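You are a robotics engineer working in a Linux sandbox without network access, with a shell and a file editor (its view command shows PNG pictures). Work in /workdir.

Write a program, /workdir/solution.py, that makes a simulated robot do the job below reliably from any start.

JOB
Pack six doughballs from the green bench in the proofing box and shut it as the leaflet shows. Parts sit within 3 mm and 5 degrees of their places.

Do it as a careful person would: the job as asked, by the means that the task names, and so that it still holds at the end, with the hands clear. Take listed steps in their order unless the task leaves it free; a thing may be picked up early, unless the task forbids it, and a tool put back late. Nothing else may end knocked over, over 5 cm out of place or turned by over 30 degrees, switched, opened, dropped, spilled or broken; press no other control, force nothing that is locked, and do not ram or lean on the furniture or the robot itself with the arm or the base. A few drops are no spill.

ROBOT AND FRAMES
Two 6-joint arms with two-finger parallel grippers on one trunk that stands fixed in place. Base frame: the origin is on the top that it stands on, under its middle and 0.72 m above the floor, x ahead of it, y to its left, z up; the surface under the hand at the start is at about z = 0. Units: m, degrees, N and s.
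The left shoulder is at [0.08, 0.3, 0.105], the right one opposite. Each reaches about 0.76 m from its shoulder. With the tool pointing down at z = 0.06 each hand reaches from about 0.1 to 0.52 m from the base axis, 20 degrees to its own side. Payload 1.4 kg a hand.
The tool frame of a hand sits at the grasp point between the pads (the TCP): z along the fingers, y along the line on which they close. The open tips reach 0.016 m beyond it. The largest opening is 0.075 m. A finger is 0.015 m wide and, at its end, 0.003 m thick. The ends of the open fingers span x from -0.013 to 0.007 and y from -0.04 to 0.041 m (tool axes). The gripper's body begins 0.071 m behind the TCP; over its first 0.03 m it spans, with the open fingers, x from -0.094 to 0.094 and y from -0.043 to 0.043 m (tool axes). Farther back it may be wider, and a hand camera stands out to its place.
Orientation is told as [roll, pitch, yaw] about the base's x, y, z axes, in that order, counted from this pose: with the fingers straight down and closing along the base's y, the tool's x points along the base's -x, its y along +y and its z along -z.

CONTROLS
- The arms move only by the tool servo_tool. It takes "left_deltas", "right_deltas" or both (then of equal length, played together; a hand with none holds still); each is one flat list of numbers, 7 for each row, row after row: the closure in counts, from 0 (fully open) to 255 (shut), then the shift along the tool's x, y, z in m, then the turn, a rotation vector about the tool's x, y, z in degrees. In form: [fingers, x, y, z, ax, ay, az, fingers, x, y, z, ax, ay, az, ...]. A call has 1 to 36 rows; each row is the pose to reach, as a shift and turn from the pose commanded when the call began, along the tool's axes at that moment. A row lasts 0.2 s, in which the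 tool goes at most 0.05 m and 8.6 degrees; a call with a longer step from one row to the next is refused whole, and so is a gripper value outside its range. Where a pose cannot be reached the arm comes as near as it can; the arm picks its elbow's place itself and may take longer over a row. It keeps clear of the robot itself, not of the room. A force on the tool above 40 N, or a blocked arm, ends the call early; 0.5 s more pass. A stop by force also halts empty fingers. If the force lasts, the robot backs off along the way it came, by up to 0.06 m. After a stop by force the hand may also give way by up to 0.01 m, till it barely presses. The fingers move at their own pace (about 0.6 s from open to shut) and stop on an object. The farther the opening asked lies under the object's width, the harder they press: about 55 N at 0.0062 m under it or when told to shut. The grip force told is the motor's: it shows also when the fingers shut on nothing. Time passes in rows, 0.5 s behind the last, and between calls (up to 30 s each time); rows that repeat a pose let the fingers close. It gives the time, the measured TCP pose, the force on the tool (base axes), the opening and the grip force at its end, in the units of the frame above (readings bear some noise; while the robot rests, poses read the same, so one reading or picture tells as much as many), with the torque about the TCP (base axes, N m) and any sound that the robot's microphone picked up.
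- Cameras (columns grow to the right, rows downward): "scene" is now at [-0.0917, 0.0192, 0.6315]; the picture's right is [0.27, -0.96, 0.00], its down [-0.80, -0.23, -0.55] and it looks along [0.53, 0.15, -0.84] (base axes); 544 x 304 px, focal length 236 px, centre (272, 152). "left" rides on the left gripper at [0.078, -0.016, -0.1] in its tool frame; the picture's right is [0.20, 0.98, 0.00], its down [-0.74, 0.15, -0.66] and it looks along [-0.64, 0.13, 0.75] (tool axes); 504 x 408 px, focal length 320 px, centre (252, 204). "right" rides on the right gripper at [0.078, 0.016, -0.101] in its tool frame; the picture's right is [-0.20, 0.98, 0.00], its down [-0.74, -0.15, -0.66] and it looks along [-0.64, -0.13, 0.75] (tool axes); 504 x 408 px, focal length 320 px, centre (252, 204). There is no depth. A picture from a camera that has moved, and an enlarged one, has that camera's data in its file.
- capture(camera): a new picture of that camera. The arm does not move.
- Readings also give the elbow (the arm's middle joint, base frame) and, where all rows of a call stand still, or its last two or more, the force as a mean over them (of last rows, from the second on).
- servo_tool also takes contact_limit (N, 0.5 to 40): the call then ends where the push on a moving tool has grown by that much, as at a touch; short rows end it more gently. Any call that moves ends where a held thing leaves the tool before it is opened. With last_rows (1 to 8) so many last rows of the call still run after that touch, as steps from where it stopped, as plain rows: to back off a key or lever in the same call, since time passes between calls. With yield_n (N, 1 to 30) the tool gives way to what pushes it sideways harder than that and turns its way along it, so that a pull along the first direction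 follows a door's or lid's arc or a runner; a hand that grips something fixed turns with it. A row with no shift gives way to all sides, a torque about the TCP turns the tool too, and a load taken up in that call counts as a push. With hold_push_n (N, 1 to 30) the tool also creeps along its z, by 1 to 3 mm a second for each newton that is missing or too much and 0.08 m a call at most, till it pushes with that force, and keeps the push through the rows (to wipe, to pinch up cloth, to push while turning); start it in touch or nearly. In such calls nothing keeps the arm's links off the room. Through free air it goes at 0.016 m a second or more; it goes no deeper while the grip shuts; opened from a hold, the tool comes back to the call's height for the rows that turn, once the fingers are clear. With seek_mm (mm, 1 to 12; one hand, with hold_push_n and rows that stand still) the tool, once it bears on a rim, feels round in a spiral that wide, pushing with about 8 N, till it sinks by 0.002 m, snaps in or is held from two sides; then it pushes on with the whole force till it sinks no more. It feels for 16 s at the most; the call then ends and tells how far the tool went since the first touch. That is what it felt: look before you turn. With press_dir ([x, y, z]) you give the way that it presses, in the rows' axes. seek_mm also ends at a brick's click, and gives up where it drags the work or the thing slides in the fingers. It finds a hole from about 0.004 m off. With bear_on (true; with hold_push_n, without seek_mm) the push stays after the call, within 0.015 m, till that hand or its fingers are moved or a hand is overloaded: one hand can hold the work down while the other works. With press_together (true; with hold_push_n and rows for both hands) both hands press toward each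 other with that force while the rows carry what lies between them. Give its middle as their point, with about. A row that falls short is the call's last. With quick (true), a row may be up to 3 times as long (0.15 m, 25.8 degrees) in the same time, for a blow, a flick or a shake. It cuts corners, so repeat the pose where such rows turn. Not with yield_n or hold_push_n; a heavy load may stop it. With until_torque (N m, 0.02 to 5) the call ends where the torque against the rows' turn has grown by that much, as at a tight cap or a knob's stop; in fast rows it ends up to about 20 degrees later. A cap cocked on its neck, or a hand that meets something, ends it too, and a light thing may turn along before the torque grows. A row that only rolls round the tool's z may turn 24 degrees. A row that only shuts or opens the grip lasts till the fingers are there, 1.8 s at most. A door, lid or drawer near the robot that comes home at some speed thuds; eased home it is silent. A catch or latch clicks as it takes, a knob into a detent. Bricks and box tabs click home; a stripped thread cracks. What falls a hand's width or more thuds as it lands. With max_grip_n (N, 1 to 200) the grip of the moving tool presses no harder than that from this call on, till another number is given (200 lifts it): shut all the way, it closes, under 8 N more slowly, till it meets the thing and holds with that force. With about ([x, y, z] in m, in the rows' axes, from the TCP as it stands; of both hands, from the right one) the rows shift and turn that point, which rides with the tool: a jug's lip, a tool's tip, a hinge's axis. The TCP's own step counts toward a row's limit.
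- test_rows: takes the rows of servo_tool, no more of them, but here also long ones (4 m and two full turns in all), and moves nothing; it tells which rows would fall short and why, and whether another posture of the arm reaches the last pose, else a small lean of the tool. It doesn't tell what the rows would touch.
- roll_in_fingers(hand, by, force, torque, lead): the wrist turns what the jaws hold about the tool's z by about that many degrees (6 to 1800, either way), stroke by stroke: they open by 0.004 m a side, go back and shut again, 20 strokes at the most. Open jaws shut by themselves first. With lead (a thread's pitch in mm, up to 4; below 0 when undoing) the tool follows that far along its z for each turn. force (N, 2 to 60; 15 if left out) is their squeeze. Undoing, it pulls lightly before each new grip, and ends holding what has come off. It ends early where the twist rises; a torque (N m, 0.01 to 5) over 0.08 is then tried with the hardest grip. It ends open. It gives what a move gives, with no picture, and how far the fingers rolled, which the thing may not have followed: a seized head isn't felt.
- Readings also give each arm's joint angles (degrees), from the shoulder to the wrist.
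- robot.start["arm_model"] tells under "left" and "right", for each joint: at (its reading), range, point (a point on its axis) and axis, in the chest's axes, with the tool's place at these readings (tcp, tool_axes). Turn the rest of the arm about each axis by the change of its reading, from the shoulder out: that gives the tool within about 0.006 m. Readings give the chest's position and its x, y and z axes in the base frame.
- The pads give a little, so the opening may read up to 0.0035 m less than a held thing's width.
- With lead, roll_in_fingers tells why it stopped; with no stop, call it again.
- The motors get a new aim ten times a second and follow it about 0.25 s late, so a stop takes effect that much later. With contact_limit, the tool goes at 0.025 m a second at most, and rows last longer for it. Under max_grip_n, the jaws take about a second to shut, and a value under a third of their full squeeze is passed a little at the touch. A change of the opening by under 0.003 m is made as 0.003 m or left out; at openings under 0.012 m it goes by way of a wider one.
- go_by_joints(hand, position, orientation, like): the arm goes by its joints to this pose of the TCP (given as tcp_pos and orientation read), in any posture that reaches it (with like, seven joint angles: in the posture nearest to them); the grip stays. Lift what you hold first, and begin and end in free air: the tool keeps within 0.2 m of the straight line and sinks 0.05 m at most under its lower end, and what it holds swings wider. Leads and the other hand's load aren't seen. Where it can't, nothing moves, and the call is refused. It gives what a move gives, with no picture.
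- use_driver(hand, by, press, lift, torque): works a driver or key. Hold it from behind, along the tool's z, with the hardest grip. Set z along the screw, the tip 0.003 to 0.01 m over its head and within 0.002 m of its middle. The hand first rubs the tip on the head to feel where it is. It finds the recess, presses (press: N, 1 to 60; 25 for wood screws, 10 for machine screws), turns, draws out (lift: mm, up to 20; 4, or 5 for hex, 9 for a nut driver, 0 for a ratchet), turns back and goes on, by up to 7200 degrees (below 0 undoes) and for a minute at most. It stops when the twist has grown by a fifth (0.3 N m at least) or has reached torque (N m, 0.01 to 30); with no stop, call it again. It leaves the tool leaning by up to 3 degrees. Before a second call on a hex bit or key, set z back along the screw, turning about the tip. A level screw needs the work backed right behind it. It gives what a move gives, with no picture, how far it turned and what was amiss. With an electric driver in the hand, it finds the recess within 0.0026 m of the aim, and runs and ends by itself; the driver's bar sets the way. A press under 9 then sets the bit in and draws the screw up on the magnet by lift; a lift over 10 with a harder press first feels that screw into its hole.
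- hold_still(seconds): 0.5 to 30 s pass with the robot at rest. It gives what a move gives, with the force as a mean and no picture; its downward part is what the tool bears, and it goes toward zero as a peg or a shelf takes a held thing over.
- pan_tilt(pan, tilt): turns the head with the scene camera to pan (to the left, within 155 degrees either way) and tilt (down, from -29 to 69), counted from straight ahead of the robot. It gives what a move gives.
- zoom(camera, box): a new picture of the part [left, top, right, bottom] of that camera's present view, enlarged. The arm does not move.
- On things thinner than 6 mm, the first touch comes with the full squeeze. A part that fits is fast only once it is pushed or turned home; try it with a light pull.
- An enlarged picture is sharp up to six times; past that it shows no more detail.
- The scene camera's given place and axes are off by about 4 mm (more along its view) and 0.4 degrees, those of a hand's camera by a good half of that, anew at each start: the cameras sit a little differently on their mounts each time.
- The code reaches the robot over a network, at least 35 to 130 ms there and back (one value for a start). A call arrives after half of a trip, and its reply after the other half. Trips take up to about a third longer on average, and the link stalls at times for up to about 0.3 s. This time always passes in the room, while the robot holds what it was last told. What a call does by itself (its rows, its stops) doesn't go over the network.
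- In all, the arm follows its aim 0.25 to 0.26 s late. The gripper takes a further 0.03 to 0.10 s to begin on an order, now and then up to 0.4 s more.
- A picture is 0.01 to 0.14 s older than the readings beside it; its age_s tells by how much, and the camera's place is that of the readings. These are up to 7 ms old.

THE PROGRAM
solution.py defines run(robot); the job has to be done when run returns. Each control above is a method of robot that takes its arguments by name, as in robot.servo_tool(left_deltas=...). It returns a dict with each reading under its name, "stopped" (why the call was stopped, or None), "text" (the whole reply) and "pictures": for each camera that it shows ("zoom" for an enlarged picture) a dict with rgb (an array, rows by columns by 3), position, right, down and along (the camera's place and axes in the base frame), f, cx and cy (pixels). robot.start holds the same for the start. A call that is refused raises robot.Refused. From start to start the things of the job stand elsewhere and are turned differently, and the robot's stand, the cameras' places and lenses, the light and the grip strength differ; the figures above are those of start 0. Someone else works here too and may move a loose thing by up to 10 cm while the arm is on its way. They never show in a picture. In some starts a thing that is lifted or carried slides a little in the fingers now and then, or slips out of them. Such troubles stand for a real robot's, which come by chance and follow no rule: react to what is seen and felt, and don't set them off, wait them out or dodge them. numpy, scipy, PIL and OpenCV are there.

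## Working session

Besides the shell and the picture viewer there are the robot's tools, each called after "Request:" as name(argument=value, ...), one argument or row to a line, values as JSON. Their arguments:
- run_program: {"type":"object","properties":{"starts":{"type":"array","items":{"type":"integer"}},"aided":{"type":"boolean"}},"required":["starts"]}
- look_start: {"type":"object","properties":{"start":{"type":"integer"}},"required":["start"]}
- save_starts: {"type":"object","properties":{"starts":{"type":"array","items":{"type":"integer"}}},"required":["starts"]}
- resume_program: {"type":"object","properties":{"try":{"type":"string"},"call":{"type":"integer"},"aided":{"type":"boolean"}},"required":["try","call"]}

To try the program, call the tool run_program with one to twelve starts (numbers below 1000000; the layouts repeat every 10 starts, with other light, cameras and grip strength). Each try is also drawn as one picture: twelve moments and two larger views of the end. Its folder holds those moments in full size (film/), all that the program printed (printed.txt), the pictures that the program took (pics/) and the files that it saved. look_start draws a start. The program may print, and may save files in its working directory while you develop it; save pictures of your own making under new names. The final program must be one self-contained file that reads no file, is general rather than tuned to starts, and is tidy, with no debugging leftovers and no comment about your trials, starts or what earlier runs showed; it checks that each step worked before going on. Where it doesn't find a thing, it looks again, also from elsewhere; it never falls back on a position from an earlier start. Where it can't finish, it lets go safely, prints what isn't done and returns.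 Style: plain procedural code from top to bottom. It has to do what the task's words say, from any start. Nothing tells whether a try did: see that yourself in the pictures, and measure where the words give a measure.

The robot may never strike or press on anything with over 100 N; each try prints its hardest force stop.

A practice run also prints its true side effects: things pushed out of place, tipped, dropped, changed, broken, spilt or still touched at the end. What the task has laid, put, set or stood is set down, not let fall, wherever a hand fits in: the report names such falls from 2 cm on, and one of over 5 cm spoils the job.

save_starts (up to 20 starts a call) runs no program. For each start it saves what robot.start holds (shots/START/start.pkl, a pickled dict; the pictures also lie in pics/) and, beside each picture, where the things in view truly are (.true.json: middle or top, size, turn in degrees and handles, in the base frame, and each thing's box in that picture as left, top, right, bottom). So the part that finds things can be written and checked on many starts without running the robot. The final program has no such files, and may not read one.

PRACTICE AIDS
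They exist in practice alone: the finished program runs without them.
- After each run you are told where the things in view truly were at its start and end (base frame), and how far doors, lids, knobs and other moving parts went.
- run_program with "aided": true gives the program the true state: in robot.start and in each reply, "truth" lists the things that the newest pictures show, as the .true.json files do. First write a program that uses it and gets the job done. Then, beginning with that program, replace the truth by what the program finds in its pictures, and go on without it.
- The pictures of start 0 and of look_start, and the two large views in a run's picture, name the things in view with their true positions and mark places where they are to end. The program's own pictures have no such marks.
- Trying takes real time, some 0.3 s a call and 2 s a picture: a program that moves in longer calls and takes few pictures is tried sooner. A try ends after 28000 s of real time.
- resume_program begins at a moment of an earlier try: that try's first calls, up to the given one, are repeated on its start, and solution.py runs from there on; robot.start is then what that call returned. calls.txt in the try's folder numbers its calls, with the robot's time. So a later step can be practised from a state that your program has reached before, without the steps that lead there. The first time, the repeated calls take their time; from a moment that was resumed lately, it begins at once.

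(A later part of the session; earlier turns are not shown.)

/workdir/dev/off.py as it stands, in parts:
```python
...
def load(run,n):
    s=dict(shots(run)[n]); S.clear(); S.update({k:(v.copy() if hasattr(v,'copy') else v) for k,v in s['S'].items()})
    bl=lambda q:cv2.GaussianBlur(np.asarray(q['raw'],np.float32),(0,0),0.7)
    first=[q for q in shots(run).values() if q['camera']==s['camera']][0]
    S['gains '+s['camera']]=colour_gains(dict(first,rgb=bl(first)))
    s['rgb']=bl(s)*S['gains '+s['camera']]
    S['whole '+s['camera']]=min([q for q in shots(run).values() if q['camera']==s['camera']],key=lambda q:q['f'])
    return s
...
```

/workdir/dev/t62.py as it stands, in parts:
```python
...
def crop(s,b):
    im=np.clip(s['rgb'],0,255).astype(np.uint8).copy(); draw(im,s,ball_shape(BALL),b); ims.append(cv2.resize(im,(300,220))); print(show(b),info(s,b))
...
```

Request:
run_program(
  starts=[7762,7873,7984,8095,8202,8319],
)

```text
start 7762: the program ran to its end; ended at 337 s after 268 calls; force stops 0; side effects: none; picture: runs/063_start7762/film.png
truly, at the start (base frame, m): doughball middle [0.209, 0.512, 0.028]; proofing box top [0.387, 0.156, 0.004], turned -90.0 degrees; doughball middle [0.307, 0.624, 0.028]; doughball middle [0.307, 0.51, 0.027]; doughball middle [0.307, 0.398, 0.028]; doughball middle [0.209, 0.624, 0.028]; proofing box middle [0.387, 0.156, 0.045], turned -90.0 degrees; proofing box lid middle [0.377, -0.205, 0.019], turned -77.0 degrees; vent bung middle [0.167, 0.099, 0.029], turned -174.0 degrees; locking peg middle [0.153, 0.228, 0.027], turned -174.0 degrees; locking peg middle [0.16, 0.163, 0.027], turned -174.0 degrees; proofing leaflet middle [0.522, 0.538, 0.133], turned -91.0 degrees; red towel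 middle [0.299, -0.548, 0.022], its own corners [[0.256, -0.653, 0.026], [0.387, -0.613, 0.003], [0.309, -0.586, 0.06], [0.2, -0.44, 0.003]], 19% lying open; peg block middle [0.16, 0.163, 0.013], turned -174.0 degrees
truly, at the end (base frame, m): doughball middle [0.443, 0.077, 0.032]; proofing box middle [0.387, 0.156, 0.045], turned -90.0 degrees; proofing box lid middle [0.387, 0.156, 0.101], turned -90.0 degrees; vent bung middle [0.387, 0.071, 0.102], turned -147.0 degrees; locking peg middle [0.254, 0.156, 0.095], turned 147.0 degrees; locking peg middle [0.52, 0.157, 0.095], turned -168.0 degrees; red towel middle [0.299, -0.548, 0.022], its own corners [[0.256, -0.653, 0.026], [0.387, -0.613, 0.003], [0.309, -0.586, 0.06], [0.2, -0.44, 0.003]], 19% lying open; peg block middle [0.16, 0.163, 0.013], turned -174.0 degrees; proofing leaflet middle [0.522, 0.538, 0.133], turned -91.0 degrees; fire grate middle [0.243, 0.852, 0.018], turned 0.0 degrees
Done: six doughballs are in the box; lid, pegs and bung are home.

start 7873: the program ran to its end; ended at 364 s after 299 calls; force stops 0; side effects: none; picture: runs/063_start7873/film.png
truly, at the start (base frame, m): doughball middle [0.209, 0.512, 0.028]; proofing box top [0.404, 0.157, 0.004], turned -91.0 degrees; doughball middle [0.209, 0.624, 0.028]; doughball middle [0.307, 0.624, 0.028]; doughball middle [0.307, 0.51, 0.027]; doughball middle [0.307, 0.398, 0.028]; proofing box middle [0.404, 0.157, 0.045], turned -91.0 degrees; proofing box lid middle [0.375, -0.169, 0.019], turned -91.0 degrees; vent bung middle [0.146, 0.035, 0.029], turned 170.0 degrees; locking peg middle [0.169, 0.163, 0.027], turned 170.0 degrees; locking peg middle [0.158, 0.099, 0.027], turned 170.0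 degrees; proofing leaflet middle [0.56, 0.536, 0.133], turned -89.0 degrees; red towel middle [0.299, -0.548, 0.022], its own corners [[0.256, -0.653, 0.026], [0.387, -0.613, 0.003], [0.309, -0.586, 0.06], [0.2, -0.44, 0.003]], 19% lying open; peg block middle [0.158, 0.099, 0.013], turned 170.0 degrees
truly, at the end (base frame, m): doughball middle [0.456, 0.08, 0.032]; proofing box middle [0.403, 0.159, 0.045], turned -91.0 degrees; proofing box lid middle [0.403, 0.159, 0.101], turned -91.0 degrees; vent bung middle [0.4, 0.074, 0.102], turned -153.0 degrees; locking peg middle [0.27, 0.162, 0.095], turned 165.0 degrees; locking peg middle [0.536, 0.156, 0.095], turned -143.0 degrees; red towel middle [0.299, -0.548, 0.022], its own corners [[0.256, -0.653, 0.026], [0.387, -0.613, 0.003], [0.309, -0.586, 0.06], [0.2, -0.44, 0.003]], 19% lying open; proofing leaflet middle [0.56, 0.536, 0.133], turned -89.0 degrees; peg block middle [0.159, 0.1, 0.013], turned 170.0 degrees; fire grate middle [0.243, 0.852, 0.018], turned 0.0 degrees
Done: six doughballs are in the box; lid, pegs and bung are home.

start 7984: the program ran to its end; ended at 335 s after 279 calls; force stops 0; side effects: none; picture: runs/063_start7984/film.png
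truly, at the start (base frame, m): doughball middle [0.307, 0.398, 0.028]; proofing box top [0.397, 0.151, 0.004], turned -90.0 degrees; doughball middle [0.307, 0.624, 0.028]; doughball middle [0.209, 0.399, 0.028]; doughball middle [0.209, 0.512, 0.028]; doughball middle [0.209, 0.624, 0.028]; proofing box middle [0.397, 0.151, 0.045], turned -90.0 degrees; proofing box lid middle [0.336, -0.215, 0.019], turned -79.0 degrees; vent bung middle [0.175, 0.061, 0.029], turned -160.0 degrees; locking peg middle [0.132, 0.184, 0.027], turned -160.0 degrees; locking peg middle [0.154, 0.123, 0.027], turned -160.0 degrees; proofing leaflet middle [0.532, 0.54, 0.133], turned -91.0 degrees; red towel middle [0.299, -0.548, 0.022], its own corners [[0.256, -0.653, 0.026], [0.387, -0.613, 0.003], [0.309, -0.586, 0.06], [0.2, -0.44, 0.003]], 19% lying open; peg block middle [0.154, 0.123, 0.013], turned -160.0 degrees
truly, at the end (base frame, m): doughball middle [0.453, 0.071, 0.032]; proofing box middle [0.397, 0.151, 0.045], turned -90.0 degrees; proofing box lid middle [0.397, 0.15, 0.101], turned -90.0 degrees; vent bung middle [0.397, 0.065, 0.102], turned -132.0 degrees; locking peg middle [0.264, 0.151, 0.095], turned 152.0 degrees; locking peg middle [0.53, 0.151, 0.095], turned -135.0 degrees; red towel middle [0.299, -0.548, 0.022], its own corners [[0.256, -0.653, 0.026], [0.387, -0.613, 0.003], [0.309, -0.586, 0.06], [0.2, -0.44, 0.003]], 19% lying open; proofing leaflet middle [0.532, 0.54, 0.133], turned -91.0 degrees; peg block middle [0.154, 0.122, 0.013], turned -160.0 degrees; fire grate middle [0.243, 0.852, 0.018], turned 0.0 degrees
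Done: six doughballs are in the box; lid, pegs and bung are home.

start 8095: the program ran to its end; ended at 374 s after 298 calls; force stops 0; side effects: none; picture: runs/063_start8095/film.png
truly, at the start (base frame, m): doughball middle [0.307, 0.624, 0.028]; proofing box top [0.4, 0.17, 0.004], turned -90.0 degrees; doughball middle [0.209, 0.512, 0.028]; doughball middle [0.209, 0.399, 0.028]; doughball middle [0.209, 0.624, 0.028]; doughball middle [0.307, 0.398, 0.028]; proofing box middle [0.4, 0.17, 0.045], turned -90.0 degrees; proofing box lid middle [0.387, -0.216, 0.019], turned -69.0 degrees; vent bung middle [0.158, 0.064, 0.029], turned 166.0 degrees; locking peg middle [0.189, 0.19, 0.027], turned 166.0 degrees; locking peg middle [0.173, 0.127, 0.027], turned 166.0 degrees; red towel middle [0.299, -0.548, 0.022], its own corners [[0.256, -0.653, 0.026], [0.387, -0.613, 0.003], [0.309, -0.586, 0.06], [0.2, -0.44, 0.003]], 19% lying open; proofing leaflet middle [0.564, 0.54, 0.133], turned -90.0 degrees; peg block middle [0.173, 0.127, 0.013], turned 166.0 degrees; filler stopper middle [0.475, -0.535, -0.158], turned 180.0 degrees; basil pot middle [0.575, -0.54, -0.122], turned -90.0 degrees
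truly, at the end (base frame, m): doughball middle [0.455, 0.089, 0.032]; proofing box middle [0.4, 0.17, 0.045], turned -90.0 degrees; proofing box lid middle [0.4, 0.17, 0.101], turned -90.0 degrees; vent bung middle [0.4, 0.085, 0.102], turned -158.0 degrees; locking peg middle [0.267, 0.17, 0.095], turned 155.0 degrees; locking peg middle [0.533, 0.17, 0.095], turned -179.0 degrees; red towel middle [0.299, -0.548, 0.022], its own corners [[0.256, -0.653, 0.026], [0.387, -0.613, 0.003], [0.309, -0.586, 0.06], [0.2, -0.44, 0.003]], 19% lying open; peg block middle [0.174, 0.128, 0.013], turned 166.0 degrees; proofing leaflet middle [0.564, 0.54, 0.133], turned -90.0 degrees; fire grate middle [0.243, 0.852, 0.018], turned 0.0 degrees
trying again, as a place is out of the left hand's reach
Done: six doughballs are in the box; lid, pegs and bung are home.

start 8202: the program ran to its end; ended at 325 s after 264 calls; force stops 0; side effects: none; picture: runs/063_start8202/film.png
truly, at the start (base frame, m): doughball middle [0.209, 0.512, 0.028]; proofing box top [0.387, 0.156, 0.004], turned -90.0 degrees; doughball middle [0.307, 0.624, 0.028]; doughball middle [0.307, 0.398, 0.028]; doughball middle [0.209, 0.399, 0.028]; doughball middle [0.209, 0.624, 0.028]; proofing box middle [0.387, 0.156, 0.045], turned -90.0 degrees; proofing box lid middle [0.377, -0.205, 0.019], turned -77.0 degrees; vent bung middle [0.167, 0.099, 0.029], turned -174.0 degrees; locking peg middle [0.153, 0.228, 0.027], turned -174.0 degrees; locking peg middle [0.16, 0.163, 0.027], turned -174.0 degrees; proofing leaflet middle [0.522, 0.538, 0.133], turned -91.0 degrees; red towel middle [0.299, -0.548, 0.022], its own corners [[0.256, -0.653, 0.026], [0.387,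 -0.613, 0.003], [0.309, -0.586, 0.06], [0.2, -0.44, 0.003]], 19% lying open; peg block middle [0.16, 0.163, 0.013], turned -174.0 degrees
truly, at the end (base frame, m): doughball middle [0.441, 0.077, 0.032]; proofing box middle [0.387, 0.156, 0.045], turned -90.0 degrees; proofing box lid middle [0.387, 0.157, 0.101], turned -90.0 degrees; vent bung middle [0.387, 0.072, 0.102], turned -147.0 degrees; locking peg middle [0.254, 0.156, 0.095], turned 149.0 degrees; locking peg middle [0.52, 0.157, 0.095], turned -166.0 degrees; red towel middle [0.299, -0.548, 0.022], its own corners [[0.256, -0.653, 0.026], [0.387, -0.613, 0.003], [0.309, -0.586, 0.06], [0.2, -0.44, 0.003]], 19% lying open; proofing leaflet middle [0.522, 0.538, 0.133], turned -91.0 degrees; peg block middle [0.16, 0.162, 0.013], turned -174.0 degrees; fire grate middle [0.243, 0.852, 0.018], turned 0.0 degrees
Done: six doughballs are in the box; lid, pegs and bung are home.

start 8319: the program ran to its end; ended at 355 s after 284 calls; force stops 0; side effects: none; picture: runs/063_start8319/film.png
truly, at the start (base frame, m): proofing box top [0.415, 0.159, 0.004], turned -87.0 degrees; doughball middle [0.307, 0.624, 0.028]; doughball middle [0.209, 0.399, 0.028]; doughball middle [0.307, 0.398, 0.028]; doughball middle [0.209, 0.624, 0.028]; doughball middle [0.209, 0.512, 0.028]; proofing box middle [0.415, 0.159, 0.045], turned -87.0 degrees; proofing box lid middle [0.425, -0.214, 0.019], turned -78.0 degrees; vent bung middle [0.182, 0.123, 0.029], turned 171.0 degrees; locking peg middle [0.202, 0.252, 0.027], turned 171.0 degrees; locking peg middle [0.192, 0.187, 0.027], turned 171.0 degrees; peg block middle [0.192, 0.187, 0.013], turned 171.0 degrees; red towel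 middle [0.299, -0.548, 0.022], its own corners [[0.256, -0.653, 0.026], [0.387, -0.613, 0.003], [0.309, -0.586, 0.06], [0.2, -0.44, 0.003]], 19% lying open; proofing leaflet middle [0.564, 0.54, 0.133], turned -90.0 degrees; filler stopper middle [0.475, -0.535, -0.158], turned 180.0 degrees; basil pot middle [0.575, -0.54, -0.122], turned -90.0 degrees
truly, at the end (base frame, m): proofing box middle [0.415, 0.159, 0.045], turned -87.0 degrees; proofing box lid middle [0.415, 0.159, 0.101], turned -87.0 degrees; vent bung middle [0.419, 0.074, 0.102], turned -166.0 degrees; locking peg middle [0.282, 0.152, 0.095], turned 116.0 degrees; locking peg middle [0.547, 0.166, 0.095], turned 165.0 degrees; red towel middle [0.299, -0.548, 0.022], its own corners [[0.256, -0.653, 0.026], [0.387, -0.613, 0.003], [0.309, -0.586, 0.06], [0.2, -0.44, 0.003]], 19% lying open; peg block middle [0.192, 0.187, 0.013], turned 171.0 degrees; proofing leaflet middle [0.564, 0.54, 0.133], turned -90.0 degrees; fire grate middle [0.243, 0.852, 0.018], turned 0.0 degrees
Done: six doughballs are in the box; lid, pegs and bung are home.
```

```bash
cd /workdir && cat > dev/t78.py <<'E'
import glob,sys,json,os,numpy as np
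from PIL import Image,ImageDraw
runs=sorted(sum((glob.glob('/workdir/runs/%s_*'%a) for a in sys.argv[1:]),[]))
W=Image.new('RGB',(4*330,-(-len(runs)//4)*185))
for k,r in enumerate(runs):
    last=None
    for f in sorted(glob.glob(r+'/pics/*_zoom.json')):
        j=json.load(open(f))
        if j['position'][2]<0.55: continue
        d=np.array(j['along'])+np.array(j['right'])*(272-j['cx'])/j['f']+np.array(j['down'])*(152-j['cy'])/j['f']
        p=np.array(j['position'])+d*(0.04-j['position'][2])/d[2]
        if p[1]<0: break
        last=f[:-5]+'.png'
    im=Image.open(last).convert('RGB').resize((330,185)); ImageDraw.Draw(im).text((3,172),r[-4:]+' '+os.path.basename(last),fill=(255,255,0))
    W.paste(im,(k%4*330,k//4*185))
W.save('/tmp/six.png')
W=Image.new('RGB',(6*250,6*140))
for k,r in enumerate(['062_start7106','063_start7873','063_start8095']):
    for i,f in enumerate(sorted(glob.glob('/workdir/runs/%s/film/*.png'%r))):
        im=Image.open(f).convert('RGB'); w,h=im.size
        im=im.crop((int(w*.2),int(h*.15),int(w*.85),int(h*.8))).resize((250,140)); ImageDraw.Draw(im).text((3,128),r[-4:]+' '+os.path.basename(f)[3:-4],fill=(255,255,0))
        W.paste(im,(i%6*250,(2*k+i//6)*140))
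W.save('/tmp/odd.png')
E
python3 dev/t78.py 062 063
```

```text
(no output)
```

View /tmp/six.png

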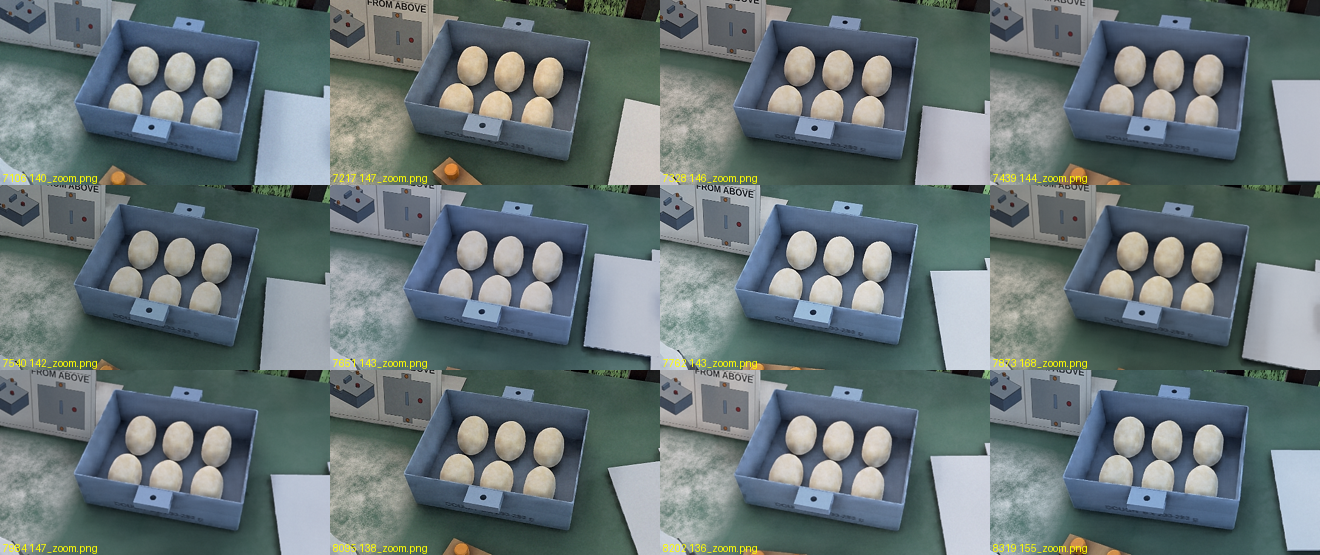

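View /tmp/odd.png

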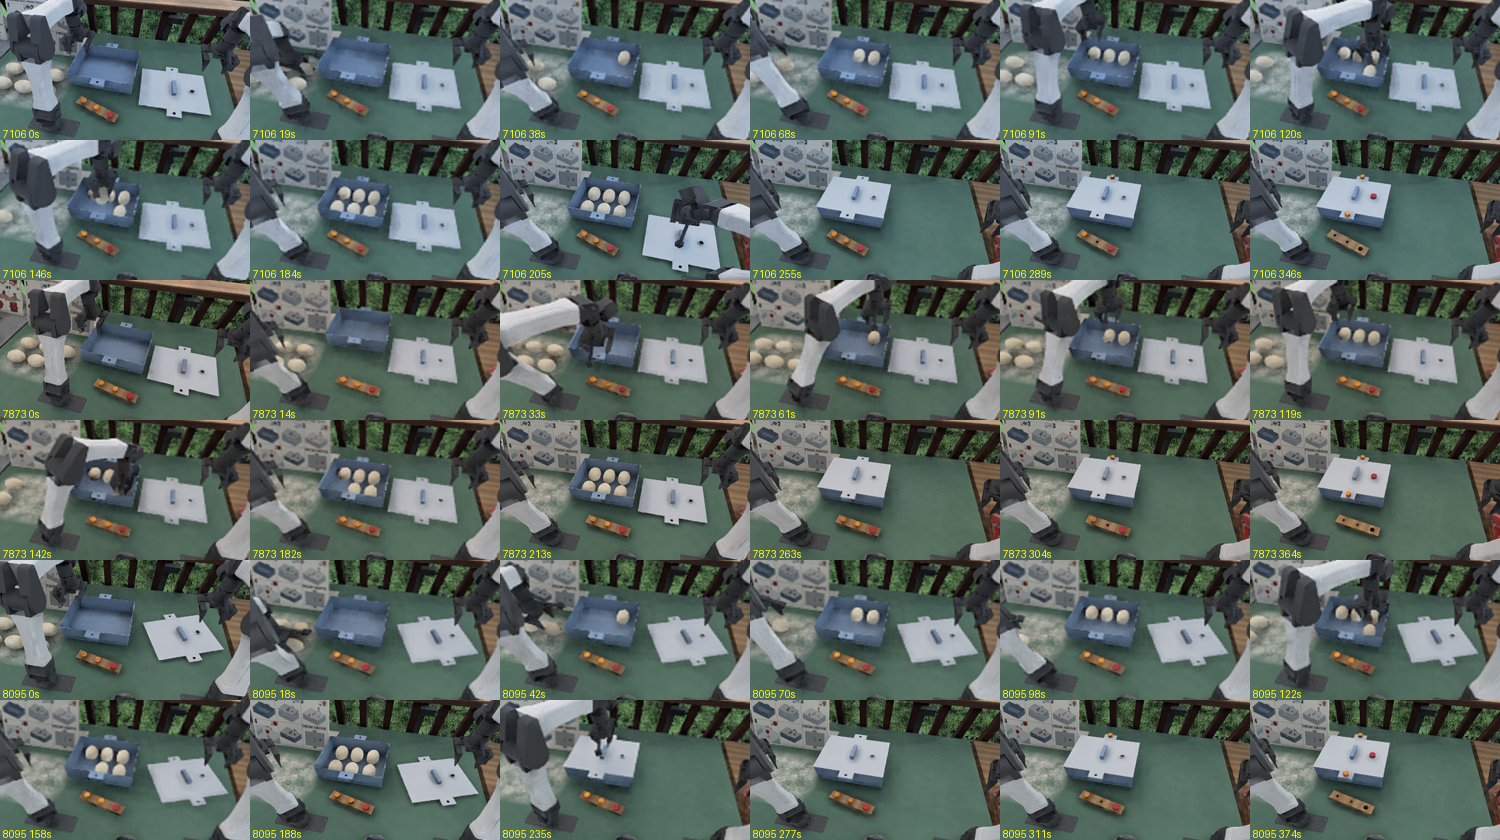

